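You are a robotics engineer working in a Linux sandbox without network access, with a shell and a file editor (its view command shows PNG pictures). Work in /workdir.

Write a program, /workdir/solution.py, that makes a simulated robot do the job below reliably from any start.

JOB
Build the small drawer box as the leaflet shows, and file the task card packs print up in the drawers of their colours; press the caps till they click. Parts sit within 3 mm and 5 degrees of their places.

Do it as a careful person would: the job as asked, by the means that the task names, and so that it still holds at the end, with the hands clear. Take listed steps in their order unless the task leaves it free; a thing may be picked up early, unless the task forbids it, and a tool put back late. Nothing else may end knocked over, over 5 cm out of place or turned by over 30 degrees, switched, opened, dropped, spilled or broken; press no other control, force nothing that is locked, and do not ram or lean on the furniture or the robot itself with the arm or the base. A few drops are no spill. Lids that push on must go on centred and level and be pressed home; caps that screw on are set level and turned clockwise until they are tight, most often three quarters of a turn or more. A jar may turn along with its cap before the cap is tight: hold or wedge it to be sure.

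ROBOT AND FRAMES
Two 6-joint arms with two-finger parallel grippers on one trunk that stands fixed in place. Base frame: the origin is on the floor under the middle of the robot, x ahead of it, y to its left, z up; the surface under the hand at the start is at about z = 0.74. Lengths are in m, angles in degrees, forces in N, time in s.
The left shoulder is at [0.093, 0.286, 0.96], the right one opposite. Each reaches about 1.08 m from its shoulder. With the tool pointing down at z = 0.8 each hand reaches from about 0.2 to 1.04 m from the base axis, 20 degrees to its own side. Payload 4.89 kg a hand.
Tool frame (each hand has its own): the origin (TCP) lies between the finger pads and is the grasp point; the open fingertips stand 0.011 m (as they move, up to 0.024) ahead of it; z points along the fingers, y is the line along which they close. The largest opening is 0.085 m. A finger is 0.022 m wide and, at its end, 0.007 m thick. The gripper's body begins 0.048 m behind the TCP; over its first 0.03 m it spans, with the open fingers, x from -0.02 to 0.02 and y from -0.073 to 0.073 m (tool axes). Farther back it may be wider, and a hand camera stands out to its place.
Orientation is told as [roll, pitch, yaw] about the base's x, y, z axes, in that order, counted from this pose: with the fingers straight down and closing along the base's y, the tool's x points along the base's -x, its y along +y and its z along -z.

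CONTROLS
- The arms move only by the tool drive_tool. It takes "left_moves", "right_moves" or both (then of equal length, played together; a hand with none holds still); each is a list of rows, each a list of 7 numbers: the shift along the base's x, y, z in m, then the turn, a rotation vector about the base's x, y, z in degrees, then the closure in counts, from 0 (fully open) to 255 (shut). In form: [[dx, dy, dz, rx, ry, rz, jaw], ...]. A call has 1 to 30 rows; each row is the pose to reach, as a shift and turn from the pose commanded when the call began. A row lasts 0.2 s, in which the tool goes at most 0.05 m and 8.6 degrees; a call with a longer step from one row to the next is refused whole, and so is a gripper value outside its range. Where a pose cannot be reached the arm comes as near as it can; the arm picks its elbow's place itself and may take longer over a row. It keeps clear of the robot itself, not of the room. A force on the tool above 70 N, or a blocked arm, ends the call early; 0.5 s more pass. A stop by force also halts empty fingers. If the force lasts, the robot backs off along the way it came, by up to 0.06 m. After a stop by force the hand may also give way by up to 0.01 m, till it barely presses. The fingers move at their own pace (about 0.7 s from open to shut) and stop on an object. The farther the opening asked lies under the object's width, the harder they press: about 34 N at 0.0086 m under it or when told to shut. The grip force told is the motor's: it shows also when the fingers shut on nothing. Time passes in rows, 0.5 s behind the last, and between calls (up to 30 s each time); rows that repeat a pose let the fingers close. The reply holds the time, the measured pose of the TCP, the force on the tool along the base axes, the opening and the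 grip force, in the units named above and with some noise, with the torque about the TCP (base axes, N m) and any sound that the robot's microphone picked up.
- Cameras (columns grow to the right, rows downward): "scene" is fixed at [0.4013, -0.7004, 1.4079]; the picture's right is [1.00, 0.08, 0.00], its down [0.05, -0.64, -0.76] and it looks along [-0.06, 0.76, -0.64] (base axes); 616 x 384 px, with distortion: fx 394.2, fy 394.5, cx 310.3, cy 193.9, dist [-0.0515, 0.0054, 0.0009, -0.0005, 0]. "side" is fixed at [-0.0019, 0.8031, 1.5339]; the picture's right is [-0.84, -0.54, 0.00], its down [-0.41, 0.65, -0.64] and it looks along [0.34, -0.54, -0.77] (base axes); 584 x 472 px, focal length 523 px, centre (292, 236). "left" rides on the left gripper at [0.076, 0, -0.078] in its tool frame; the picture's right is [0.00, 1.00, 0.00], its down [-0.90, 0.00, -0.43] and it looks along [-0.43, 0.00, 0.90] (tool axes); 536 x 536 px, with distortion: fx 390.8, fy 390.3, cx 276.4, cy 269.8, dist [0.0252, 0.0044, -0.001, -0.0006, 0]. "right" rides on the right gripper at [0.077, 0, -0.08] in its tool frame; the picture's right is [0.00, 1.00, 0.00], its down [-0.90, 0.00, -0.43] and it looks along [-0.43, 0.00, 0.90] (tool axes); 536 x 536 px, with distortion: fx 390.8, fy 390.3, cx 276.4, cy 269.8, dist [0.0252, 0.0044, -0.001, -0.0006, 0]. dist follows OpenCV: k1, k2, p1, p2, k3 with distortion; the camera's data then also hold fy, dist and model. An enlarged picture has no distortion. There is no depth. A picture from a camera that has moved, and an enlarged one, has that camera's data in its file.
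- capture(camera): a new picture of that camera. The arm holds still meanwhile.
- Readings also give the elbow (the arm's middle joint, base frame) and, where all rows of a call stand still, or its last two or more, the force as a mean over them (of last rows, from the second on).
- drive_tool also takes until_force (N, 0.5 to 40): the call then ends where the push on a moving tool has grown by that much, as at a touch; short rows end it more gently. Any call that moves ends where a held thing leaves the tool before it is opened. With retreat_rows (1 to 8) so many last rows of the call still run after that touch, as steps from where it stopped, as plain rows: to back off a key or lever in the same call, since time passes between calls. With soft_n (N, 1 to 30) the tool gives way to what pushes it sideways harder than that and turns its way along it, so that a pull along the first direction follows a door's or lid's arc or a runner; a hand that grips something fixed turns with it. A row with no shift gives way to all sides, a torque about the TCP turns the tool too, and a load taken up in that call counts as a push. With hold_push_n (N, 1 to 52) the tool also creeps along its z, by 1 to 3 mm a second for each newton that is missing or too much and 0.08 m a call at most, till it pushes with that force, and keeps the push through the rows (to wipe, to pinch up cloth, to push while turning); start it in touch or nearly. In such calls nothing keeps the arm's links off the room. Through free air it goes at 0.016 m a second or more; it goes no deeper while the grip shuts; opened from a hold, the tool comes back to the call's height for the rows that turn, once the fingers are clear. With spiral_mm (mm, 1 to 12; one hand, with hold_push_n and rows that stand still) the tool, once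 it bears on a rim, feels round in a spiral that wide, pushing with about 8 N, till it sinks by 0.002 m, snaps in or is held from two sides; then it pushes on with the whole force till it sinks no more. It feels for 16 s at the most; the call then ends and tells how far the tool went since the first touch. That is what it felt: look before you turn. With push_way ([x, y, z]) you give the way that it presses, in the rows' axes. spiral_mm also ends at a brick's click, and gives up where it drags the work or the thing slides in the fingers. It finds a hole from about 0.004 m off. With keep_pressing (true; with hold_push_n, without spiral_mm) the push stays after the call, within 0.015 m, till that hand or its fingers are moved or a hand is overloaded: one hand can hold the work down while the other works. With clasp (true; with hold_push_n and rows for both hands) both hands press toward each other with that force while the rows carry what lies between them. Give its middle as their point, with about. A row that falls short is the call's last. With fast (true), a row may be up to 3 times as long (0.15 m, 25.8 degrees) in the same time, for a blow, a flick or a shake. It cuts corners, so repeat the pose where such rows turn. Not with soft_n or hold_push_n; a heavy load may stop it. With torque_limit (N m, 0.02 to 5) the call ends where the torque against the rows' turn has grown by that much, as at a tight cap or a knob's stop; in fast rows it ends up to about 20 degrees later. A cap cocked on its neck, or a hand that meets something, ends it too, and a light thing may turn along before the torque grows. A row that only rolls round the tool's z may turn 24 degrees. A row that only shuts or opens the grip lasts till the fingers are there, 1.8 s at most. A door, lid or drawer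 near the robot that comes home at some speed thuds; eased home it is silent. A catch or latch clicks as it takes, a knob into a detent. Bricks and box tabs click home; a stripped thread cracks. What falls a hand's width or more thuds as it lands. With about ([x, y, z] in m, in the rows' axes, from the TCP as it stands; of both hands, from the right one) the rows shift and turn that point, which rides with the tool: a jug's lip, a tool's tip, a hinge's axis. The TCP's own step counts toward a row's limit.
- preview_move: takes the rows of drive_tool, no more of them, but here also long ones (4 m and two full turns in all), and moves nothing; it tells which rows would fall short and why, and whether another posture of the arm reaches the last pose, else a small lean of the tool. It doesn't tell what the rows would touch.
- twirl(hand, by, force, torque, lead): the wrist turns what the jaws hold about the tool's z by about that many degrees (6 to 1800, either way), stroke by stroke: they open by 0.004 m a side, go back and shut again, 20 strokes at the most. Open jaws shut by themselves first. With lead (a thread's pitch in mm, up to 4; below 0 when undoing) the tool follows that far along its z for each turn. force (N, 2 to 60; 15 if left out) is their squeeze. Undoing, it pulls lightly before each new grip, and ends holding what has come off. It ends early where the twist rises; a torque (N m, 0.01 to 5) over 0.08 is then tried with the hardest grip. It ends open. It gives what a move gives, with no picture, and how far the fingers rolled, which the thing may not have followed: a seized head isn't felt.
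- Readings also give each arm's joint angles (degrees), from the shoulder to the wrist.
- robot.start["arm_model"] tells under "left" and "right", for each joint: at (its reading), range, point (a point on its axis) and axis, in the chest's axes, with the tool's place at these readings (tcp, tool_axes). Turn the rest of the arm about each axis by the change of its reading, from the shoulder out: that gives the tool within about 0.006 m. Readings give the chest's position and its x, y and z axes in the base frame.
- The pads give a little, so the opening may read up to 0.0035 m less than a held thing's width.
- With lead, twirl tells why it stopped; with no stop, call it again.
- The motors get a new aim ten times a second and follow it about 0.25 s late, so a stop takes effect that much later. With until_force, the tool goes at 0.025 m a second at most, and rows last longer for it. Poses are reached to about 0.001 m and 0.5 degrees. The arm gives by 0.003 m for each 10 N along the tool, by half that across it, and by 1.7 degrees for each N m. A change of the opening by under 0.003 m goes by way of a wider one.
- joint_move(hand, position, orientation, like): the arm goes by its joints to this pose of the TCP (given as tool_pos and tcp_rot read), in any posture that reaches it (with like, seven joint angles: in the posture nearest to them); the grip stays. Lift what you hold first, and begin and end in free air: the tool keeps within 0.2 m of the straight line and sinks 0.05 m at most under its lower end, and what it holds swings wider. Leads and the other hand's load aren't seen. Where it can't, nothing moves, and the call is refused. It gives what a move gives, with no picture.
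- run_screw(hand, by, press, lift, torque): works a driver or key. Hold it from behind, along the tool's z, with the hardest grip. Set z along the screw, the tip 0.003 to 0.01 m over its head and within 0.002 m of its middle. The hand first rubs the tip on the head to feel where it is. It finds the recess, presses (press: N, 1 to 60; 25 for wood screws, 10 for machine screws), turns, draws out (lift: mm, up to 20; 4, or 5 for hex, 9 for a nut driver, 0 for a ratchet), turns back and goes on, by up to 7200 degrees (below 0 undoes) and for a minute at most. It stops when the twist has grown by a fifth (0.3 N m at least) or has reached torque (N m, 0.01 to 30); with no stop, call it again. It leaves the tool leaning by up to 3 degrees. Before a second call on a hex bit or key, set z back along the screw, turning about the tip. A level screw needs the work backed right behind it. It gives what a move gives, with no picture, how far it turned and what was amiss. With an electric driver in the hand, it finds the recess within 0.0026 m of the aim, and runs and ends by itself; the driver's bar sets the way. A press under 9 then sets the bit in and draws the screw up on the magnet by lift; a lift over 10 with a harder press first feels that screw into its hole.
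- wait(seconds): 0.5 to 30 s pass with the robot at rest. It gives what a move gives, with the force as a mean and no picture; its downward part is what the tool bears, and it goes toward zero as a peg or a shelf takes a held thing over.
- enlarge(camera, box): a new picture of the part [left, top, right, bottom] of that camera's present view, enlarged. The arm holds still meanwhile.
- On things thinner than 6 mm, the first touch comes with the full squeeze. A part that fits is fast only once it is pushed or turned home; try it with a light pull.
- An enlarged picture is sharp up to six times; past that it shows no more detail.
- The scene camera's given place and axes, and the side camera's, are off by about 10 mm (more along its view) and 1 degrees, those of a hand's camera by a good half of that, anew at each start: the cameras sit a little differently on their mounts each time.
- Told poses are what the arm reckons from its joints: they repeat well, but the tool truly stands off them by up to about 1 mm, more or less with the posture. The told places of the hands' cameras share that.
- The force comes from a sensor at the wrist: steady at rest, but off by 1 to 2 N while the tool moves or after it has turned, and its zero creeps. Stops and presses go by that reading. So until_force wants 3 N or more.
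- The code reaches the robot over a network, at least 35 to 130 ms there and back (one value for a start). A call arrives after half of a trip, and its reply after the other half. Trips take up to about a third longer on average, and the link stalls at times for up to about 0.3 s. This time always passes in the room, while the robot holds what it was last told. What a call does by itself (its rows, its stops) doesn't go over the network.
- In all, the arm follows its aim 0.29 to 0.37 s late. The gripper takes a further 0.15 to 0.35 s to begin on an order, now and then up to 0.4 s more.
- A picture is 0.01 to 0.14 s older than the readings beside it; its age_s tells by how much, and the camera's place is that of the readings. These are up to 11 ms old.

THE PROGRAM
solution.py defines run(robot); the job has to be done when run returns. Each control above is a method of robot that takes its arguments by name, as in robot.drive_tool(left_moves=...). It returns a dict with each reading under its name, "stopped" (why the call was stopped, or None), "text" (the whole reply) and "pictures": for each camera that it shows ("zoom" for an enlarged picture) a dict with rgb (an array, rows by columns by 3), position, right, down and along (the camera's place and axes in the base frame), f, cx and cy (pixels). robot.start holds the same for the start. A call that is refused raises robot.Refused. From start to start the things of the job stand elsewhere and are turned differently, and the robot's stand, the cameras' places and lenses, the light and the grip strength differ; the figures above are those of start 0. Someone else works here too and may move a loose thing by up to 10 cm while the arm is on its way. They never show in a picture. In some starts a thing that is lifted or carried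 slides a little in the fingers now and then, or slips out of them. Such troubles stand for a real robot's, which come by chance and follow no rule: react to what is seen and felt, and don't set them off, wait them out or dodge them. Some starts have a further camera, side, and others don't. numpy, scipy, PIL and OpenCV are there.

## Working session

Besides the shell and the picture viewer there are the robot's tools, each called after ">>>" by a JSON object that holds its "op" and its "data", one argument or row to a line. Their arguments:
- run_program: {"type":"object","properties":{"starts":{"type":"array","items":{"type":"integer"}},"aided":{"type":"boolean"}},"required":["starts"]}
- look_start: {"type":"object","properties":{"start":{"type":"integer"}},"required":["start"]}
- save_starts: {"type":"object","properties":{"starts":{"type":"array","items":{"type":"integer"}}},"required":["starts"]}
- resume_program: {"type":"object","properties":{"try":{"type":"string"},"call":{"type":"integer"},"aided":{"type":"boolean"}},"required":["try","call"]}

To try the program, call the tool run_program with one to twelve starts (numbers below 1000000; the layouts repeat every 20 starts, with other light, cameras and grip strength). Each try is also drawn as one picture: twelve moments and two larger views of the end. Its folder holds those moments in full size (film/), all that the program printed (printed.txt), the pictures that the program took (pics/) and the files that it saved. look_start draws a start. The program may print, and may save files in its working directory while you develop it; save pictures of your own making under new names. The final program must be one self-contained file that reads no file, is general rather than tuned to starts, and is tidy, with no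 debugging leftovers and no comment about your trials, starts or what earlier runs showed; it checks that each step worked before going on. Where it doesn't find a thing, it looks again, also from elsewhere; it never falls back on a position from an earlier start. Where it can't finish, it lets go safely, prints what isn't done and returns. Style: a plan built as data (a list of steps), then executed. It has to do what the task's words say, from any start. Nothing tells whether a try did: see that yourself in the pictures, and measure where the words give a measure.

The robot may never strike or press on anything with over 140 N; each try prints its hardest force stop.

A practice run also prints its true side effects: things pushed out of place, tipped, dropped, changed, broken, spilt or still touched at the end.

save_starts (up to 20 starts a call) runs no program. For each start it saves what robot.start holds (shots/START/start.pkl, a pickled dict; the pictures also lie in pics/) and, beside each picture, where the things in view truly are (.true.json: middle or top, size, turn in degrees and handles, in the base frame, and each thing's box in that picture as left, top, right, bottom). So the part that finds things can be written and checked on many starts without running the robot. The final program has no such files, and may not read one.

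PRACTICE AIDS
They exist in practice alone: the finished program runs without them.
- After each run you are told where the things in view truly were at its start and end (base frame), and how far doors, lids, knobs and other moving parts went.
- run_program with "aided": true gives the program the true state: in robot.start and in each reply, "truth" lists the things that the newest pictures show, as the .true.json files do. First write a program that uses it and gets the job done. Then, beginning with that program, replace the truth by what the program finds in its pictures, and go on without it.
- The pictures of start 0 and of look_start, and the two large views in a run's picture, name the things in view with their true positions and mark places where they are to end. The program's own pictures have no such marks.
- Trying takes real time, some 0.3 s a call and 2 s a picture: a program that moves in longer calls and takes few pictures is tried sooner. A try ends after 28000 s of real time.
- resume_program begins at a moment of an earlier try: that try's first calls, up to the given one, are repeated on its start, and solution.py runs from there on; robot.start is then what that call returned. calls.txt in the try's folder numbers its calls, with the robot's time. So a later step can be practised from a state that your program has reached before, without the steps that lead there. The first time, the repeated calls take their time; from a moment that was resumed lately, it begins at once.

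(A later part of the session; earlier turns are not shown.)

```bash
cd /workdir; cat src/b_vision.py src/c_parts.py
```

```text
# ---------------------------------------------------------------- shapes

def box(x, y, z):
    """A solid given by its span along each axis; a single number spans both ways from zero."""
    return np.array([sorted(span) if np.ndim(span) else (-span, span) for span in (x, y, z)], float).T


def corners(solid):
    return np.array(list(itertools.product(*solid.T)))


def edges(*solids):
    lines = {(tuple(a), tuple(b)) for solid in solids for a, b in itertools.combinations(corners(solid), 2)
             if np.count_nonzero(a != b) == 1}
    return sorted(lines)


def ring(x, y, z, radius, count=12):
    points = [(x + radius * np.cos(a), y + radius * np.sin(a), z) for a in np.linspace(0, 2 * np.pi, count + 1)]
    return list(zip(points, points[1:]))


def clearances(solids, points):
    """How far each point is from the nearest solid; below zero inside one."""
    beyond = np.abs(points[:, None] - solids.mean(axis=1)) - (solids[:, 1] - solids[:, 0]) / 2
    return (np.linalg.norm(beyond.clip(0), axis=2) + beyond.max(axis=2).clip(None, 0)).min(axis=1)


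class Shape:
    """Solids that take up room and hide what is behind them, and the edges to look for.

    Contours are lines that show only where they form the outline.
    """

    def __init__(self, solids, lines, spacing=3.0, contours=()):
        self.solids = np.sort(np.reshape(solids, (-1, 2, 3)), axis=1)
        points, tangents, sharp = [], [], []
        for index, (a, b) in enumerate(np.array([*lines, *contours], float)):
            count = max(1, round(np.linalg.norm(b - a) / spacing))
            points += [a + (b - a) * (k + 0.5) / count for k in range(count)]
            tangents += [unit(b - a)] * count
            sharp += [index < len(lines)] * count
        self.points, self.tangents, self.sharp = np.array(points), np.array(tangents), np.array(sharp)

    def hides(self, pose, eye, points):
        eye, points = apply(inverse(pose), eye), apply(inverse(pose), points)
        rays = (points - eye)[:, None] + 1e-9
        low, high = (self.solids[:, 0] + 0.02 - eye) / rays, (self.solids[:, 1] - 0.02 - eye) / rays
        enter, leave = np.minimum(low, high).max(axis=2), np.maximum(low, high).min(axis=2)
        return ((enter < leave) & (enter < 1) & (leave > 0)).any(axis=1)


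# ---------------------------------------------------------------- pictures

def sample(image, pixels):
    return cv2.remap(image, pixels.astype(np.float32), None, cv2.INTER_LINEAR, borderMode=cv2.BORDER_REPLICATE)


class View:
    """A picture of a hand's camera, free of distortion, with the tool's pose at that moment."""

    def __init__(self, hand, picture):
        self.hand, self.tool, self.gap = hand, hand.pose.copy(), hand.gap
        self.focal = np.array([picture["f"], picture.get("fy", picture["f"])])
        self.centre = np.array([picture["cx"], picture["cy"]]) - 0.5
        self.rgb = np.asarray(picture["rgb"], np.float32)
        self.size = np.array(self.rgb.shape[1::-1])
        if picture.get("dist") is not None:
            lens = np.eye(3)
            lens[[0, 1], [0, 1]], lens[:2, 2] = self.focal, self.centre
            maps = cv2.initUndistortRectifyMap(lens, np.array(picture["dist"], float), None, lens,
                                               tuple(self.size.tolist()), cv2.CV_32FC1)
            self.rgb = cv2.remap(self.rgb, *maps, cv2.INTER_CUBIC, borderMode=cv2.BORDER_REPLICATE).clip(0, 255)
        self.tone = cv2.GaussianBlur(self.rgb, (0, 0), 0.7)

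    @property
    def camera(self):
        return self.tool @ self.hand.mount

    @property
    def eye(self):
        return self.camera[:3, 3]

    @cached_property
    def shades(self):
        """Hue, strength of colour and lightness, measured against the table."""
        return cv2.split(cv2.cvtColor(np.float32(self.tone / self.hand.white), cv2.COLOR_RGB2HSV))

    @cached_property
    def steepness(self):
        """A weight for each pixel that is high where it looks straight down past the fingers."""
        rays = self.rays(np.dstack(np.meshgrid(*map(np.arange, self.size))))
        return np.float32(np.clip(-rays[..., 2], 0, 1) ** 8 * self.open_area)

    def project(self, points):
        local = apply(inverse(self.camera), points)
        return local[..., :2] / np.maximum(local[..., 2:], 1) * self.focal + self.centre

    def rays(self, pixels):
        flat = (np.asarray(pixels, float) - self.centre) / self.focal
        return unit(np.concatenate([flat, np.ones_like(flat[..., :1])], axis=-1) @ self.camera[:3, :3].T)

    def at_height(self, pixels, z):
        rays = self.rays(pixels)
        return self.eye + rays * (z - self.eye[2]) / np.minimum(rays[..., 2:], -1e-3)

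    def outline(self, *clouds):
        """A mask of what the hulls of these point clouds cover."""
        mask = np.zeros(self.rgb.shape[:2], np.uint8)
        for cloud in clouds:
            pixels = np.round(self.project(cloud).clip(-9000, 9000)).astype(np.int32)
            cv2.fillConvexPoly(mask, cv2.convexHull(pixels), 1)
        return mask

    @cached_property
    def open_area(self):
        """A mask of the picture without its border and the hand's own fingers, which have no colour."""
        y, z = self.gap / 2, fingertip(self.gap)
        pad = corners(box(12, (y - 0.8, y + 8.5), (z + 1, z - 39)))
        back = corners(box(9, (y, y + 16), (z - 8, z - 45)))
        link = np.vstack([corners(box(15, (y - 1, y + 20), (z - 35, -45))), corners(box(15, (y - 4, 80), (z - 44, -50)))])
        mask = 1 - self.outline(*(apply(self.tool, part * [1, side, 1]) for part in (pad, back, link) for side in (1, -1)))
        coloured = np.ptp(self.tone, axis=2) > np.maximum(0.35 * self.tone.max(axis=2), 14)
        mask |= cv2.erode(np.uint8(coloured), np.ones((9, 9), np.uint8))
        mask[:4], mask[-4:], mask[:, :4], mask[:, -4:] = 0, 0, 0, 0
        return mask

    def edge_table(self, pixels, normals, reach):
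        """For half-pixel steps along each normal: where the nearest colour edge is, and how clear."""
        steps = np.arange(-2 * reach, 2 * reach + 1) / 2
        line = pixels[:, None] + steps[None, :, None] * normals[:, None]
        along = normals[:, None, ::-1] * [1, -1]
        colour = np.mean([sample(self.tone, line + k * along) for k in (-2, -1, 0, 1, 2)], axis=0)
        light = cv2.blur(colour.mean(axis=2), (11, 1))
        slope = np.linalg.norm(np.gradient(colour, axis=1), axis=2) * 2
        before, after = np.roll(slope, 1, axis=1), np.roll(slope, -1, axis=1)
        clarity = slope / (slope + 4 + 0.06 * light)
        peak = (slope > before) & (slope >= after) & (slope > 2 + 0.015 * light)
        peak &= slope > 0.3 * cv2.dilate(slope, np.ones((1, 13), np.uint8))
        peak[:, [0, -1]] = False
        place = steps + 0.25 * (after - before) / np.maximum(2 * slope - before - after, 1e-6)
        index = np.arange(len(steps))
        left = np.maximum.accumulate(np.where(peak, index, -9999), axis=1)
        right = np.minimum.accumulate(np.where(peak, index, 9999)[:, ::-1], axis=1)[:, ::-1]
        nearest = np.where(index - left <= right - index, left, right).clip(0, len(steps) - 1)
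        return np.take_along_axis(np.where(peak, place, 999), nearest, 1), np.take_along_axis(clarity, nearest, 1)


def nudge(change):
    return shift(*change[:3]) @ turn(*change[3:6])


def edge_samples(shape, pose, view, others, past_fingers):
    """The shape's edge points that this view shows, with their pixels and normals."""
    points = apply(pose, shape.points)
    pixels = view.project(points)
    along = view.project(apply(pose, shape.points + shape.tangents)) - pixels
    seen = ((pixels > 4) & (pixels < view.size - 5)).all(axis=1)
    seen &= np.abs(np.sum(unit(points - view.eye) * (shape.tangents @ pose[:3, :3].T), axis=1)) < 0.997
    if not shape.sharp.all():
        hull = cv2.convexHull(np.float32(pixels))
        depths = np.array([cv2.pointPolygonTest(hull, pixel, True) for pixel in pixels.tolist()])
        seen &= shape.sharp | (depths < 0.005 * np.ptp(pixels, axis=0).min())
    if past_fingers:
        seen &= sample(view.open_area, pixels[None])[0] > 0
    for other, place in [(shape, pose), *others]:
        seen &= ~other.hides(place, view.eye, points)
    return shape.points[seen], pixels[seen], unit(along[seen, ::-1] * [-1, 1])


@dataclass
class Fit:
    pose: np.ndarray
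    support: float = 0.0
    count: int = 0
    matches: list = field(default_factory=list)

    @property
    def evidence(self):
        """The number of edge points that were found, less twice those that were not."""
        return self.count * (3 * self.support - 2)


def fit(shape, guess, views, spread, others=(), axes=np.eye(4), past_fingers=True):
    """Moves the shape from the guess till its edges lie on those of the pictures.

    spread tells how far off the guess may be along and about the given axes of the shape.
    """
    def placed(change):
        return guess @ axes @ nudge(change * spread) @ inverse(axes)

    spread = np.maximum(np.array(spread, float), 1e-3)
    total, result = np.zeros(6), Fit(guess)
    for tries, reach, widths in ((400, 45, (4, 3, 2, 1.5, 1, 1)), (40, 10, (2, 1.5, 1, 1, 0.8)), (1, 5, (1, 0.8, 0.8, 0.8))):
        pose = placed(total)
        found = [(view, *edge_samples(shape, pose, view, others, past_fingers)) for view in views]
        found = [entry for entry in found if len(entry[1])]
        if sum(len(entry[1]) for entry in found) < 6:
            return result
        slopes = np.vstack([
            np.stack([np.sum((view.project(apply(placed(total + 0.01 * axis), points)) - pixels)
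                             * normals, axis=1) * 100 for axis in np.eye(6)], axis=1)
            for view, points, pixels, normals in found])
        places, clarity = (np.vstack(part) for part in zip(*(view.edge_table(*rest, reach) for view, _, *rest in found)))
        # One pixel, or as many as 0.3 mm take up, or as many as several views may disagree by.
        grain = np.concatenate([view.focal[0] * np.maximum(0.3 / np.linalg.norm(apply(pose, points) - view.eye, axis=1),
                                                           0.002 * (len(views) > 1)) for view, points, _, _ in found]).clip(1)
        rows = np.arange(len(slopes))

        def match(changes, width):
            offsets = changes @ slopes.T
            columns = np.round(2 * (offsets + reach)).astype(int).clip(0, 4 * reach)
            misses = (places[rows, columns] - offsets) / grain
            return misses, clarity[rows, columns] * np.exp(-0.5 * (misses / width) ** 2)

        def best(changes, width, count):
            scores = match(changes, width)[1].mean(axis=1) - 0.004 * np.sum((total + changes) ** 2, axis=1)
            return changes[np.argsort(-scores)[:count]]

        changes = np.random.default_rng(0).normal(size=(10 * tries - 9, 6)) * (0.8 if tries > 100 else 0.25)
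        changes[0] = 0
        changes = np.vstack([changes[:1], best(changes, widths[0], tries // 5)])
        design = slopes / grain[:, None]
        products = (design[:, :, None] * design[:, None, :]).reshape(-1, 36)
        for width in widths:
            misses, weights = match(changes, width)
            normal = (weights @ products).reshape(-1, 6, 6) + np.eye(6)
            changes = changes + np.linalg.solve(normal, ((weights * misses) @ design - total - changes)[..., None])[..., 0]
        change = best(changes, widths[-1], 1)
        misses = match(change, 1)[0][0]
        total = total + change[0]
        good, offsets = np.abs(misses) < 1.1, misses * grain + slopes @ change[0]
        ends = np.cumsum([len(entry[1]) for entry in found])[:-1]
        matches = [(view, points[ok], (pixels + normals * offset[:, None])[ok], normals[ok])
                   for (view, points, pixels, normals), ok, offset in zip(found, np.split(good, ends), np.split(offsets, ends))]
        result = Fit(placed(total), good.mean(), len(good), matches)
    return result


# ---------------------------------------------------------------- camera calibration

PAD = FULL_GAP / 2
PAD_LINES = [((-5, PAD, 11), (7, PAD, 11)), ((-10.9, PAD, 5), (-10.9, PAD, -12)), ((11, PAD + 1.6, 6), (11, PAD + 1.6, -23)),
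             *[((10, PAD + 0.7, 9.1), (10, PAD + 1.8, 9.1))] * 5]
PAD_EDGES = Shape([], [np.multiply(line, [1, side, 1]) for line in PAD_LINES for side in (1, -1)], spacing=0.7)


def feature_pairs(views):
    """Pixels that show the same spot, for each two views."""
    sift = cv2.SIFT_create(contrastThreshold=0.015, enable_precise_upscale=True)
    features = []
    for view in views:
        grey = view.rgb.mean(axis=2)
        grey = (grey * 220 / np.percentile(grey, 97)).clip(0, 255).astype(np.uint8)
        keys, codes = sift.detectAndCompute(grey, cv2.erode(view.open_area, np.ones((9, 9), np.uint8)))
        if len(keys) > 8:
            features.append((view, np.array([key.pt for key in keys]), codes))
    pairs = []
    for (a, spots_a, codes_a), (b, spots_b, codes_b) in itertools.combinations(features, 2):
        alike = [first for first, second in cv2.BFMatcher().knnMatch(codes_a, codes_b, k=2)
                 if first.distance < 0.72 * second.distance]
        if len(alike) > 5 and np.linalg.norm(a.eye - b.eye) > 40:
            pairs.append((a, b, spots_a[[m.queryIdx for m in alike]], spots_b[[m.trainIdx for m in alike]]))
    return pairs


def ray_misses(a, b, pixels_a, pixels_b):
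    """By how many pixels the rays of two views pass each other."""
    way, rays_b = unit(b.eye - a.eye), b.rays(pixels_b)
    plane_a, plane_b = np.cross(way, a.rays(pixels_a)), np.cross(way, rays_b)
    return a.focal[0] * np.sum(plane_a * rays_b, axis=1) / np.sqrt(np.sum(plane_a ** 2 + plane_b ** 2, axis=1))


def crossings(a, b, pixels_a, pixels_b):
    rays_a, rays_b = a.rays(pixels_a), b.rays(pixels_b)
    across = np.cross(rays_b, np.cross(rays_a, rays_b))
    return a.eye + rays_a * ((across @ (b.eye - a.eye)) / (np.sum(rays_a * across, axis=1) + 1e-12))[:, None]


def calibrate(hand, views):
    """Finds how the camera sits on the hand, from the open fingers and from spots seen twice.

    Gives those spots' places.
    """
    still = View(hand, {"f": views[0].focal[0], "fy": views[0].focal[1], "cx": views[0].centre[0] + 0.5,
                        "cy": views[0].centre[1] + 0.5, "rgb": np.mean([view.rgb for view in views], axis=0)})
    still.tool = np.eye(4)
    pads = fit(PAD_EDGES, np.eye(4), [still], (5, 5, 5, 0.3, 0.3, 0.6), past_fingers=False)
    if pads.support < 0.6:
        raise Setback(f"the {hand.name} camera does not show its fingers")
    _, points, pixels, normals = pads.matches[0]
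    first = hand.mount = inverse(pads.pose) @ hand.mount
    pairs = feature_pairs(views)

    def misses(change):
        hand.mount = first @ nudge(change)
        at_pads = np.sum((still.project(points) - pixels) * normals, axis=1)
        return np.concatenate([0.7 * at_pads, *(ray_misses(*pair) for pair in pairs)])

    change = np.zeros(6)
    for limit, scale in ((15, 1.5), (2, 0.4), (1, 0.3)):
        keep = [np.abs(ray_misses(*pair)) < limit for pair in pairs]
        pairs = [(a, b, at_a[ok], at_b[ok]) for (a, b, at_a, at_b), ok in zip(pairs, keep) if ok.sum() > 3]
        change = least_squares(misses, change, loss="cauchy", f_scale=scale, xtol=1e-4).x
        misses(change)
    return np.vstack([crossings(*pair) for pair in pairs])


# ---------------------------------------------------------------- parts
# Each part has its origin under its middle; x runs across the box and y to its back.

TABLE, BOARD = 740.0, 6.0
COLOURS = ("green", "yellow", "pink", "blue")
SIDES = (1, -1)
FLIPS = (turn(), turn(x=180), turn(y=180), turn(z=180))


def patch(x, y, z, step=6.0):
    """Points that fill a level rectangle."""
    low, high = box(x, y, 0)
    spans = [np.linspace(a, b, int(np.ceil((b - a) / step)) + 1) for a, b in zip(low[:2], high[:2])]
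    return np.array(list(itertools.product(*spans, [z])))


def loop(points, z):
    return [((*a, z), (*b, z)) for a, b in zip(points, points[1:] + points[:1])]


def border(x, y, z):
    return edges(box(x, y, (z, z)))


def short_edges(*solids):
    return [(a, b) for a, b in edges(*solids) if np.linalg.norm(np.subtract(a, b)) < 4]


def dots(lines, spacing=10.0):
    return Shape([], lines, spacing).points


def mirrored(items, axis=0):
    return [*items, *(np.multiply(item, 1 - 2 * np.eye(3)[axis]) for item in items)]


@dataclass(eq=False)
class Kind:
    """A kind of part.

    pattern lists (tint, whether it is there, points); twins are the turns that the pattern can't tell apart,
    and the part itself is the same again after a yaw by period. blocks lists (tint, solid) as seen from any side,
    handles (solid, axis) that the fingers can span, and rests the turns after which it can lie, the better ones first.
    """
    name: str
    shape: Shape
    pattern: list
    twins: tuple = ()
    period: int = 360
    blocks: list = field(default_factory=list)
    grips: list = field(default_factory=list)
    handles: list = field(default_factory=list)
    rests: tuple = (FLIPS[:1],)

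    def __post_init__(self):
        self.bounds = np.array([self.shape.solids[:, 0].min(axis=0), self.shape.solids[:, 1].max(axis=0)])
        self.middle = self.bounds.mean(axis=0)
        self.radius = np.linalg.norm(self.bounds[1] - self.middle)

    @property
    def centre(self):
        """The middle of its bulk, without knobs and handles."""
        return self.blocks[0][1].mean(axis=0)

    def turned(self, pose, spins):
        """The part's poses after each of these turns about its centre."""
        return [pose @ shift(*self.centre) @ spin @ shift(*-self.centre) for spin in spins]

    def resting(self, spin):
        """The pose of the part at rest on the origin after this turn."""
        points = apply(spin, corners(self.bounds))
        return shift(*-apply(spin, self.centre)[:2], -points[:, 2].min()) @ spin

    @cached_property
    def all_grips(self):
        """Its usual grips, and those for any other way it may lie."""
        return self.grips + [grip for solid, axis in self.handles for grip in pinches(solid, axis) if all(
            clearances(self.shape.solids, apply(grip.pose, gripper_points(gap))).min() > 1.5 for gap in (grip.width + 4, grip.width + 20))]


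FLOOR, POST_TOP, PIN_TOP = 12.0, 141.5, 156.0
PINS = [(58.75 * x, 42.5 * y) for y in SIDES for x in SIDES]
FRONT_POST = [(53.5, -46), (64, -46), (64, -34), (61, -34), (61, -39), (56.5, -39), (56.5, -34), (53.5, -34)]
BACK_POST = [(53.5, 34), (56.5, 34), (56.5, 39), (61, 39), (61, 34), (64, 34), (64, 54), (53.5, 54),
             (53.5, 49.75), (58.5, 49.75), (58.5, 45.25), (53.5, 45.25)]
POSTS = mirrored([box((53.5, 64), span, (FLOOR, POST_TOP)) for span in ((-46, -34), (34, 54))])
BASE = box(70, 60, (0, FLOOR))
FRAME = Kind("frame", Shape(
    [BASE, *POSTS, *(box((x - 2.5, x + 2.5), (y - 2.5, y + 2.5), (POST_TOP, PIN_TOP)) for x, y in PINS)],
    [*edges(BASE), *border(45, (-58.1, -48.9), FLOOR + 0.2), *(line for line in edges(*POSTS) if line[0][2] != line[1][2]),
     *mirrored(loop(FRONT_POST, POST_TOP) + loop(BACK_POST, POST_TOP)) * 3,
     *(line for x, y in PINS for line in ring(x, y, PIN_TOP, 1.6))]),
    [("navy", True, patch(64, (-42, 54), 10, 12)), ("white", True, patch(40, (-54, -53), 10)),
     ("navy", False, dots(border(77, 67, 7), 15))], (turn(z=180),))

PITCH = 33
RUNNERS = [box((-10.25, -5.25), 43, (PITCH * k - 3, PITCH * k)) for k in (1, 2, 3)]
SIDE_SOLIDS = [box(1.75, 38.3, (0, 129)), box((-5.25, -1.75), 33.25, (0, 129)), *RUNNERS]
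SIDE = Kind("side panel", Shape(SIDE_SOLIDS, edges(*SIDE_SOLIDS) + short_edges(*SIDE_SOLIDS[:2]) * 6),
            [*(("navy", True, patch((-2, -2), 31, z)) for z in (125, 112)),
             ("navy", False, np.vstack([patch((-2, -2), (44, 50), 125), patch((-2, -2), (-44, -50), 125)])),
             ("navy", False, np.vstack([patch((x, x), 30, 133) for x in (-11, 7)]))], (turn(z=180),))

BACK_SOLID = box(57.75, 1.75, (0, 129))
BACK = Kind("back panel", Shape([BACK_SOLID], edges(BACK_SOLID) + short_edges(BACK_SOLID) * 12),
            [*(("navy", True, patch(53, 0, z)) for z in (125, 112)),
             ("navy", False, np.vstack(mirrored([patch((63, 69), 0, 125)]))),
             ("navy", False, np.vstack([patch(50, (y, y), 133) for y in (-8, 8)]))], (turn(y=90),), 180)

RIM = 28.0
WALLS = mirrored([box((49.5, 52.5), 43.75, (0, RIM))]) + mirrored([box(52.5, (40.75, 43.75), (0, RIM))], 1)
KNOB_LINES = [*mirrored([((7, -58, 14), (7, -52.5, 14)), ((3.8, -51, 14), (3.8, -44.5, 14))]),
              *(apply(shift(0, y, 14) @ turn(x=90), line) for y, radius in ((-61.25, 5.6), (-51.75, 6.8))
                for line in ring(0, 0, 0, radius)[:6])]
DRAWER = Kind("drawer", Shape(
    [*WALLS, box(52.5, 43.75, (0, 4.7)), box(1.5, 43.75, (0, 16.25)), box(4.5, (-61.25, -51.75), (9.5, 18.5))],
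    [*edges(box(52.5, 43.75, (0, RIM))), *border(49.5, 40.75, RIM), *mirrored([((1.5, -40, 16.25), (1.5, 40, 16.25))]),
     *mirrored(border((1.5, 49.5), 40.75, 4.7)), *KNOB_LINES * 2]),
    [("strong", True, dots(border(46, 37, 22) + border(20, 15, 22))), ("strong", False, dots(border(60, 51, 16)))],
    (*FLIPS[1:], *(turn(z=90) @ flip for flip in FLIPS)))

PACK = Kind("pack", Shape([box(20, 35, (0, 18))], edges(box(20, 35, (0, 18)), *mirrored([box(20, (7, 7), (0, 18))], 1)), 2),
            [("strong", True, patch(16, 4, 18)), *(("pale", True, part) for part in mirrored([patch(16, (12, 31), 18)], 1)),
             ("strong", False, dots(border(27, 14, 18), 6))])

LID = box(70, 56, (0, 5))
PLATE = Kind("top plate", Shape(
    [LID, box(30, 6, (19, 26)), *mirrored([box((22, 30), 5.5, (5, 19))])],
    [*edges(LID), *border(30, 6, 26), *(line for x, y in PINS for line in ring(x, y, 5, 3.9))]),
    [("navy", True, np.vstack(mirrored([patch(64, (18, 50), 4, 12)], 1))), ("metal", True, patch(25, 2, 26)),
     ("navy", False, dots(border(76, 62, 4), 15))], (turn(x=180),), 180)

CAP_RINGS = [ring(0, 0, z, radius, 32) for z, radius in ((0, 8), (12, 8), (15, 5))]
CAP = Kind("cap", Shape(
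    [box(5.6, 5.6, (0, 12)), box(7.4, 3, (0, 12)), box(3, 7.4, (0, 12)), box(3.5, 3.5, (0, 15))],
    ring(0, 0, 0, 3.3, 16) + ring(0, 0, 15, 5, 16), 1.5,
    [*CAP_RINGS[0], *CAP_RINGS[1], *((a, b) for low, high in zip(CAP_RINGS, CAP_RINGS[1:]) for (a, _), (b, _) in zip(low, high))]),
    [("black", True, patch(4, 4, 9, 4)), ("black", False, dots(ring(0, 0, 9, 14, 16)))],
    (turn(), turn(y=180), *(turn(z=yaw) @ turn(y=90) for yaw in range(0, 360, 30))), 30)

FRAME.blocks = [("navy", BASE)]
SIDE.blocks = [("navy", box((-5.25, 1.75), 38, (0, 129)))]
BACK.blocks = [("navy", BACK_SOLID)]
DRAWER.blocks = [("strong", box(52.5, 43.75, (0, RIM)))]
PACK.blocks = [("faint", PACK.bounds), ("strong", box(20, 7, (0, 18)))]
PLATE.blocks = [("navy", LID)]
CAP.blocks = [("black", box(7, 7, (0, 15)))]
# A pack's title and a drawer's knob tell which way round they lie.
MARKS = {PACK: patch(15, (20, 30), 18, 0.5), DRAWER: patch(9, (-62, -50), 16, 0.5)}

RACK = Kind("rack", Shape([box(9, 27, (0, 27))], []), [])
LEAFLET = Kind("leaflet", Shape([box(213, (0, 345), (-260, 0))], []), [])
LEAFLET_PLAN_VIEW = patch((61, 141), (22, 82), 0)


@dataclass(eq=False)
class Grip:
    """The tool's pose on a part, the part's width there and the opening to come with."""
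    pose: np.ndarray
    width: float
    opening: float
    cost: float = 0.0


def grips(spots, yaws, width, opening, leans=(0, -12, 12, -25, 25), cost=0.0):
    """Grips from above whose fingertips end at these spots."""
    return [Grip(tool_pose(x, y, z, yaw, lean) @ shift(z=-fingertip(width) - abs(lean) / 12),
                 width, opening, cost + abs(lean) / 6)
            for x, y, z in spots for yaw in yaws for lean in leans]


def pinches(solid, axis):
    """Grips from all round across this axis of a solid, as deep as they go without reaching past it."""
    size, closing = solid[1] - solid[0], np.eye(3)[axis]
    for way in np.vstack([np.delete(np.eye(3), axis, 0) * side for side in SIDES]):
        across, facing = np.cross(closing, way), shift(*solid.mean(axis=0))
        facing[:3, :3] = np.c_[across, closing, way]
        length, height = abs(size @ across), abs(size @ way)
        count = max(1, int(length / 22))
        for x, yaw, lean in itertools.product(22 * (np.arange(count) - (count - 1) / 2), ALONG, range(-60, 61, 15)):
            z = max(height / 2 - 20, 1.5 - height / 2) + 11 * abs(np.sin(np.radians(lean)))
            yield Grip(facing @ tool_pose(x, 0, z, yaw, lean) @ shift(z=-fingertip(size[axis])),
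                       size[axis], min(size[axis] + 15, FULL_GAP), 12 + abs(x) / 10)


ACROSS, ALONG = (90, -90), (0, 180)
FRAME.grips = grips([(59 * side, y, 111) for side in SIDES for y in (-40, 44)], ACROSS, 10.4, 34, (0,))
SIDE.grips = grips([(-1.75, 0, 102.5)], ACROSS, 7, 26, (0, -15, 15))
BACK.grips = grips([(0, 0, 93)], ALONG, 3.5, 24, (0, -15, 15))
FRONT_GRIPS = grips([(x, -42.25, 8) for x in (-23, 23)], ALONG, 3, 22)
DRAWER.grips = (grips([(0, -2, 7)], ACROSS, 3, 22, (0, -12, 12, -22, 22)) + FRONT_GRIPS
                + grips([(x, 42.25, 8) for x in (-23, 23)], ALONG, 3, 22, cost=3))
FOOT_GRIPS = [grip for y, cost in ((-22, 0), (-13, 5)) for opening in (56, 48)
              for grip in grips([(0, y, 7)], ACROSS, 40, opening, cost=cost + (56 - opening) / 2)]
TOUCHES = [Grip(tool_pose(x, y, 27, -90, lean) @ shift(11 * np.sign(lean), 0, -fingertip(8)), 8, 8, abs(x) / 5 - y / 10)
           for x in (-6, 0, 6) for y in (0, -14, -27) for lean in (0, 25, 45)]
PACK.grips = (grips([(0, 0, 4)], ACROSS, 40, 56) + grips([(0, y, 4) for y in (-22, -11, 0, 11, 22)], ACROSS, 40, 48, cost=4)
              + grips([(0, 0, 4)], ALONG, 70, 84, cost=6))
PLATE.grips = grips([(0, 0, 11)], ALONG, 12, 36)
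CAP.grips = (grips([(0, 0, 4)], range(0, 360, 30), 16, 32, (0, -15, 15, -28, 28))
             + [Grip(turn(z=yaw) @ tool_pose(-x, 0, z, 0, lean) @ turn(z=roll) @ shift(z=-fingertip(16)), 16, 32, 10)
                for x, z, lean in ((1.8, 8.5, 60), (-0.3, 5, 45), (1.8, 4.8, 120)) for yaw in ALONG for roll in ALONG])
PUSHES = [tool_pose(0, -43.75, 14.5, -90, lean) @ shift(-11, 0, -fingertip(36)) for lean in (27, 17)]

FRAME.handles = [(post, 0) for post in POSTS]
SIDE.handles = [(SIDE.blocks[0][1], 0), *((box((-10.25, 2.9), 38.3, (z - 11, z + 11)), 1) for z in (15, 114))]
BACK.handles = [(BACK_SOLID, 1)]
DRAWER.handles = [(wall, np.argmin(wall[1] - wall[0])) for wall in WALLS] + [(DRAWER.blocks[0][1], 2)]
PACK.handles = [(PACK.bounds, axis) for axis in range(3)]
PLATE.handles = [(LID, 2), (box(30, 6, (7, 26)), 1)]
ON_SIDE = (turn(y=90), turn(y=-90), turn(x=-90), turn(x=90))
SIDE.rests = BACK.rests = (FLIPS[:2],)
CAP.rests, DRAWER.rests, PACK.rests = ((FLIPS[:1], ON_SIDE[:count], FLIPS[1:2]) for count in (2, 3, 4))
```

```bash
cd /workdir; cat src/d_find.py
```

```text
# ---------------------------------------------------------------- finding parts

CHART_CORNER, CHART_SIZE, CELL = np.array([120.0, -760.0]), (420, 760), 2.0
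HUES = {"green": (120, 40, 0.27), "yellow": (47, 14, 0.53), "pink": (341, 25, 0.28), "blue": (210, 13, 0.36)}


def table_colour(views):
    """The colour that the grey table has in these views."""
    pixels = np.vstack([view.tone[view.open_area > 0][::7] for view in views])
    light = pixels.max(axis=1)
    pixels = pixels[(light > np.percentile(light, 35)) & (light < 250)]
    casts, cast = np.log(pixels[:, ::2] + 1) - np.log(pixels[:, 1:2] + 1), np.zeros(2)
    for radius in (0.2, 0.12, 0.08, 0.05, 0.05):
        near = np.linalg.norm(casts - cast, axis=1) < radius
        cast = np.median(casts[near], axis=0)
    return np.median(pixels[near], axis=0)


def tinted(view, tint, colour=None):
    """A mask of the pixels that have this tint."""
    hue, strength, light = view.shades
    navy = (np.abs(hue - 230) < 14) & (strength > 0.24) & (light < 0.95)
    if tint == "navy":
        return navy
    if tint == "white":
        return (strength < 0.2) & (light > 0.6)
    if tint == "metal":
        return (strength < 0.22) & (light > 0.25)
    if tint == "wood":
        return (np.abs(hue - 38) < 9) & (strength > 0.2) & (strength < 0.5) & (light > 0.3)
    if tint == "black":
        span = int(36 * view.focal[0] / (view.eye[2] - TABLE))
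        ground = cv2.morphologyEx(light, cv2.MORPH_CLOSE, np.ones((span, span), np.uint8))
        return (light < np.minimum(0.62, 0.66 * ground)) & (light * strength < 0.11) & ~navy
    middle, width, least = HUES[colour]
    if tint == "strong":
        return (np.abs(wrap(hue - middle)) < width) & (strength > least) & (light > 0.06) & ~(navy & (hue > 219))
    faint = (np.abs(wrap(hue - middle)) < width + 15) & (strength > 0.04)
    if tint == "faint":
        return faint & (strength > 0.08) & (light > 0.15) & ~navy & ((np.abs(hue - 31) > 11) | (strength > 0.53))
    return faint & (strength < least) & (light > 0.45)


def chart(views, tint, colour, z):
    """A map of the level z: the share of the views that show this tint there."""
    cells = np.float32([[0, 0], [40, 0], [0, 40], [40, 40]])
    total = np.zeros((*CHART_SIZE[::-1], 2), np.float32)
    for view in views:
        near = cells + np.float32((view.at_height(view.size / 2, z)[:2] - CHART_CORNER) / CELL)
        pixels = view.project(np.c_[CHART_CORNER + near * CELL, np.full(4, z)])
        layers = np.dstack([view.steepness * tinted(view, tint, colour), view.steepness])
        total += cv2.warpPerspective(layers, cv2.getPerspectiveTransform(np.float32(pixels), near), CHART_SIZE)
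    return cv2.GaussianBlur(total[..., 0] / (total[..., 1] + 0.01), (0, 0), 0.6)


def search(kind, colour, views, floor=TABLE + 3):
    """Where this kind's pattern shows on the table: (likeness, pose), the best first."""
    charts = {key: chart(views, key[0], colour, floor + key[1]) for key in {(tint, points[0, 2]) for tint, _, points in kind.pattern}}

    def likeness(places):
        shares = {True: [], False: []}
        for tint, there, points in kind.pattern:
            spots = (points[:, 0] + 1j * points[:, 1]) * np.exp(1j * np.radians(places[:, 2:]))
            cells = (np.dstack([spots.real, spots.imag]) + places[:, None, :2] - CHART_CORNER) / CELL
            shares[there].append(sample(charts[tint, points[0, 2]], cells).mean(axis=1))
        return (np.min(shares[True], axis=0) + np.mean(shares[True], axis=0)) / 2 - np.mean(shares[False], axis=0)

    chance = np.random.default_rng(0)
    tint, _, points = kind.pattern[0]
    seeds = np.argwhere(charts[tint, points[0, 2]] > 0.4)[:, ::-1] * CELL + CHART_CORNER
    if not len(seeds):
        return []
    places = np.c_[chance.choice(seeds, 30000), chance.uniform(-180, 180, 30000)]
    places = places[np.argsort(-likeness(places))]
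    found, apart = [], max(14, 0.4 * min(kind.bounds[1, :2] - kind.bounds[0, :2]))
    while len(places) and len(found) < (30 if kind is CAP else 12):
        place = places[0]
        for size in (4, 3, 2, 1, 0.5):
            tries = np.vstack([place, place + size * chance.normal(size=(200, 3))])
            scores = likeness(tries)
            place = tries[scores.argmax()]
        places = places[1:][np.linalg.norm(places[1:, :2] - place[:2], axis=1) > apart]
        found.append((scores.max(), level(*place[:2], floor, place[2])))
    found.sort(key=lambda entry: -entry[0])
    return [entry for k, entry in enumerate(found) if all(distance(entry[1], pose) > apart for _, pose in found[:k])]


def bedded(pose):
    """The pose laid flat on the table or a board, if it nearly is."""
    floor = TABLE + BOARD * (pose[2, 3] > TABLE + BOARD / 2)
    return level(*pose[:2, 3], floor, yaw_of(pose)) if abs(pose[2, 3] - floor) < 2.2 and tilt_of(pose) < 1.6 else pose


def clearest(kind, pose, views, count=4):
    """The views that show this place best."""
    points = apply(pose, corners(kind.bounds))
    shares = [np.mean(cv2.remap(view.steepness, np.float32(view.project(points)[None]), None, cv2.INTER_NEAREST) ** 0.15)
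              for view in views]
    return [views[k] for k in np.argsort(shares)[::-1][:count] if shares[k] > 0.3]


def mark_contrast(kind, pose, views):
    """How much light and dark shows where the part's mark would be; a middling amount if no view faces that."""
    points = apply(pose, MARKS[kind])
    lights = [sample(view.tone, view.project(points)[None]).sum(axis=2) for view in views
              if abs(unit(view.eye - points[0]) @ pose[:3, 2]) > 0.25 and not kind.shape.hides(pose, view.eye, points[:1])[0]]
    return np.median([light.std() / light.mean() for light in lights] or [0.07 if kind is PACK else 0.2])


def settle(kind, guess, views, others):
    """The best fit of a part that lies about there."""
    views = clearest(kind, guess, views)
    spin = {SIDE: (1.5, 1.5, 3), BACK: (1.5, 1.5, 3), FRAME: (1, 1, 3), CAP: (1 + 8 * abs(guess[2, 0]), 1, 0)}
    return fit(kind.shape, guess, views, (3, 3, 3, *spin.get(kind, (3, 3, 3))), others, axes=shift(*kind.middle))


def identify(kind, guess, views, others):
    """The best fit of a part that lies about there, whichever way round."""
    start = shift(*apply(guess, kind.centre) - kind.centre) if kind is CAP else guess
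    fits = [settle(kind, pose, views, others) for pose in (guess, *kind.turned(start, kind.twins))]
    found = max(fits, key=lambda other: other.count * (other.support + 0.03 * (other is fits[0]) - 0.5))
    if kind in MARKS:
        rivals = [Fit(pose, found.support, found.count) if kind is PACK else settle(kind, pose, views, others)
                  for pose in kind.turned(found.pose, FLIPS if kind is PACK else FLIPS[::3])]
        views = clearest(kind, guess, views)
        found = max(rivals, key=lambda rival: 3 * rival.support + mark_contrast(kind, rival.pose, views) - angle(rival.pose, guess) / 1e5)
    return found


def close_look(kind, guess, views, others):
    """The best fit in a picture from near by, which also shows which way round a small part lies."""
    return (identify if kind in (PACK, CAP) else settle)(kind, guess, views, others)


def facets(solid, spacing):
    """Middles of small patches all over a solid's faces, and their areas as vectors."""
    counts = np.ceil((solid[1] - solid[0]) / spacing).astype(int)
    sizes = (solid[1] - solid[0]) / counts
    spans = [low + size * (np.arange(count) + 0.5) for low, size, count in zip(solid[0], sizes, counts)]
    return np.array([(point, np.eye(3)[axis] * sizes.prod() / sizes[axis]) for axis in range(3)
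                     for point in itertools.product(*spans[:axis], solid[:, axis], *spans[axis + 1:])]).swapaxes(0, 1)


def locate(kind, colour, views, alike, last):
    """Poses near the last known one in which a fallen part would cover its colours in all views, the best first.

    alike are point clouds of known things that account for these colours too.
    """
    def stains(view, tint):
        mask = np.where(tinted(view, tint, colour), 1 - 0.9 * view.outline(*alike), -0.7) * view.open_area
        return cv2.GaussianBlur(np.float32(mask), (0, 0), 0.4 * spacing * view.focal[0] / (view.eye[2] - TABLE))

    def likeness(middles, spins):
        total, axes = 0, np.float32(spins.as_matrix()).swapaxes(1, 2)
        for (points, areas), images in blocks:
            points, areas = (points - centre) @ axes + middles[:, None], areas @ axes
            for view, image in zip(views, images):
                rays = middles - view.eye
                sizes = np.abs(areas @ rays[..., None])[..., 0] / np.linalg.norm(rays, axis=1)[:, None] ** 3
                total += np.sum(sizes * np.where(points[..., 2] > TABLE - 3, sample(image, view.project(points)), -1), axis=1)
        return total

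    chance, centre, spacing = np.random.default_rng(0), kind.centre, 3 + kind.radius / 6
    blocks = [(facets(solid, spacing), [stains(view, tint) for view in views]) for tint, solid in kind.blocks]
    seeds = chance.uniform([-170, -170, 0], [170, 170, 175], (300, 300, 3)) + [*last[:2, 3], TABLE]
    shares = sum(sample(image, view.project(seeds)) for view, image in zip(views, blocks[-1][1]))
    seeds = seeds.reshape(-1, 3)[np.argsort(-shares.ravel())[:int(5 * kind.radius)]]
    middles, spins = chance.choice(seeds, 4000), Rotation.from_quat(chance.normal(size=(4000, 4)))
    best = np.argsort(-likeness(middles, spins))[:24]
    for size in np.geomspace(0.3, 0.02, 18):
        changes, parents = size * chance.normal(size=(24 * 24, 6)), np.repeat(best, 24)
        changes[::24] = 0
        middles, spins = middles[parents] + changes[:, :3] * kind.radius / 2, Rotation.from_rotvec(changes[:, 3:]) * spins[parents]
        scores = likeness(middles, spins)
        best = scores.reshape(24, 24).argmax(axis=1) + 24 * np.arange(24)
    poses = []
    for index in best[np.argsort(-scores[best])]:
        pose = shift(*middles[index]) @ turn(*spins[index].as_rotvec(degrees=True)) @ shift(*-centre)
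        pose = min(kind.turned(pose, FLIPS), key=lambda other: angle(other, last))
        if all(np.linalg.norm(apply(pose, centre) - apply(other, centre)) > 8 or kind is not CAP and angle(pose, other) > 8
               for other in poses):
            poses.append(pose)
    return poses[:3]


def sweep(kind, guess, views, others):
    """The best fit of a part that may have been pushed by a few cm."""
    fits, steps = [settle(kind, guess, views, others)], range(-24, 25, 12)
    if fits[0].support < 0.72:
        rough = [settle(kind, guess @ level(x, y, 0, yaw), clearest(kind, guess, views, 1), others)
                 for x, y, yaw in itertools.product(steps, steps, (-8, 0, 8))]
        fits += [settle(kind, found.pose, views, others) for found in sorted(rough, key=lambda found: -found.evidence)[:3]]
    return max(fits, key=lambda found: found.support)


def settle_flat(kind, guess, views, others):
    """The best fit of a part whose height and tilt are known."""
    return fit(kind.shape, guess, clearest(kind, guess, views), (2, 2, 0.1, 0.02, 0.02, 2), others, axes=shift(*kind.middle))


def agreement(thing, pose, views, others):
    """The share of the thing's visible pattern that has the right tint."""
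    hits = []
    for view, (tint, there, points) in itertools.product(views, thing.kind.pattern):
        if there:
            points = apply(pose, points)
            pixels = np.round(view.project(points)).astype(int).clip(0, view.size - 1)
            seen = view.open_area[pixels[:, 1], pixels[:, 0]] > 0
            for shape, place in others:
                seen &= ~shape.hides(place, view.eye, points)
            hits += list(tinted(view, tint, thing.colour)[pixels[seen, 1], pixels[seen, 0]])
    return np.mean(hits) if len(hits) > 5 else 1.0


def convincing(thing, found, views, others):
    if thing.carrier:
        return found.support > (0.6 if len(views) > 1 and thing.kind is BACK else 0.72)
    if found.support > 0.8 and found.evidence > 40:
        return True
    return found.support > 0.66 and agreement(thing, found.pose, views, others) > 0.5
```

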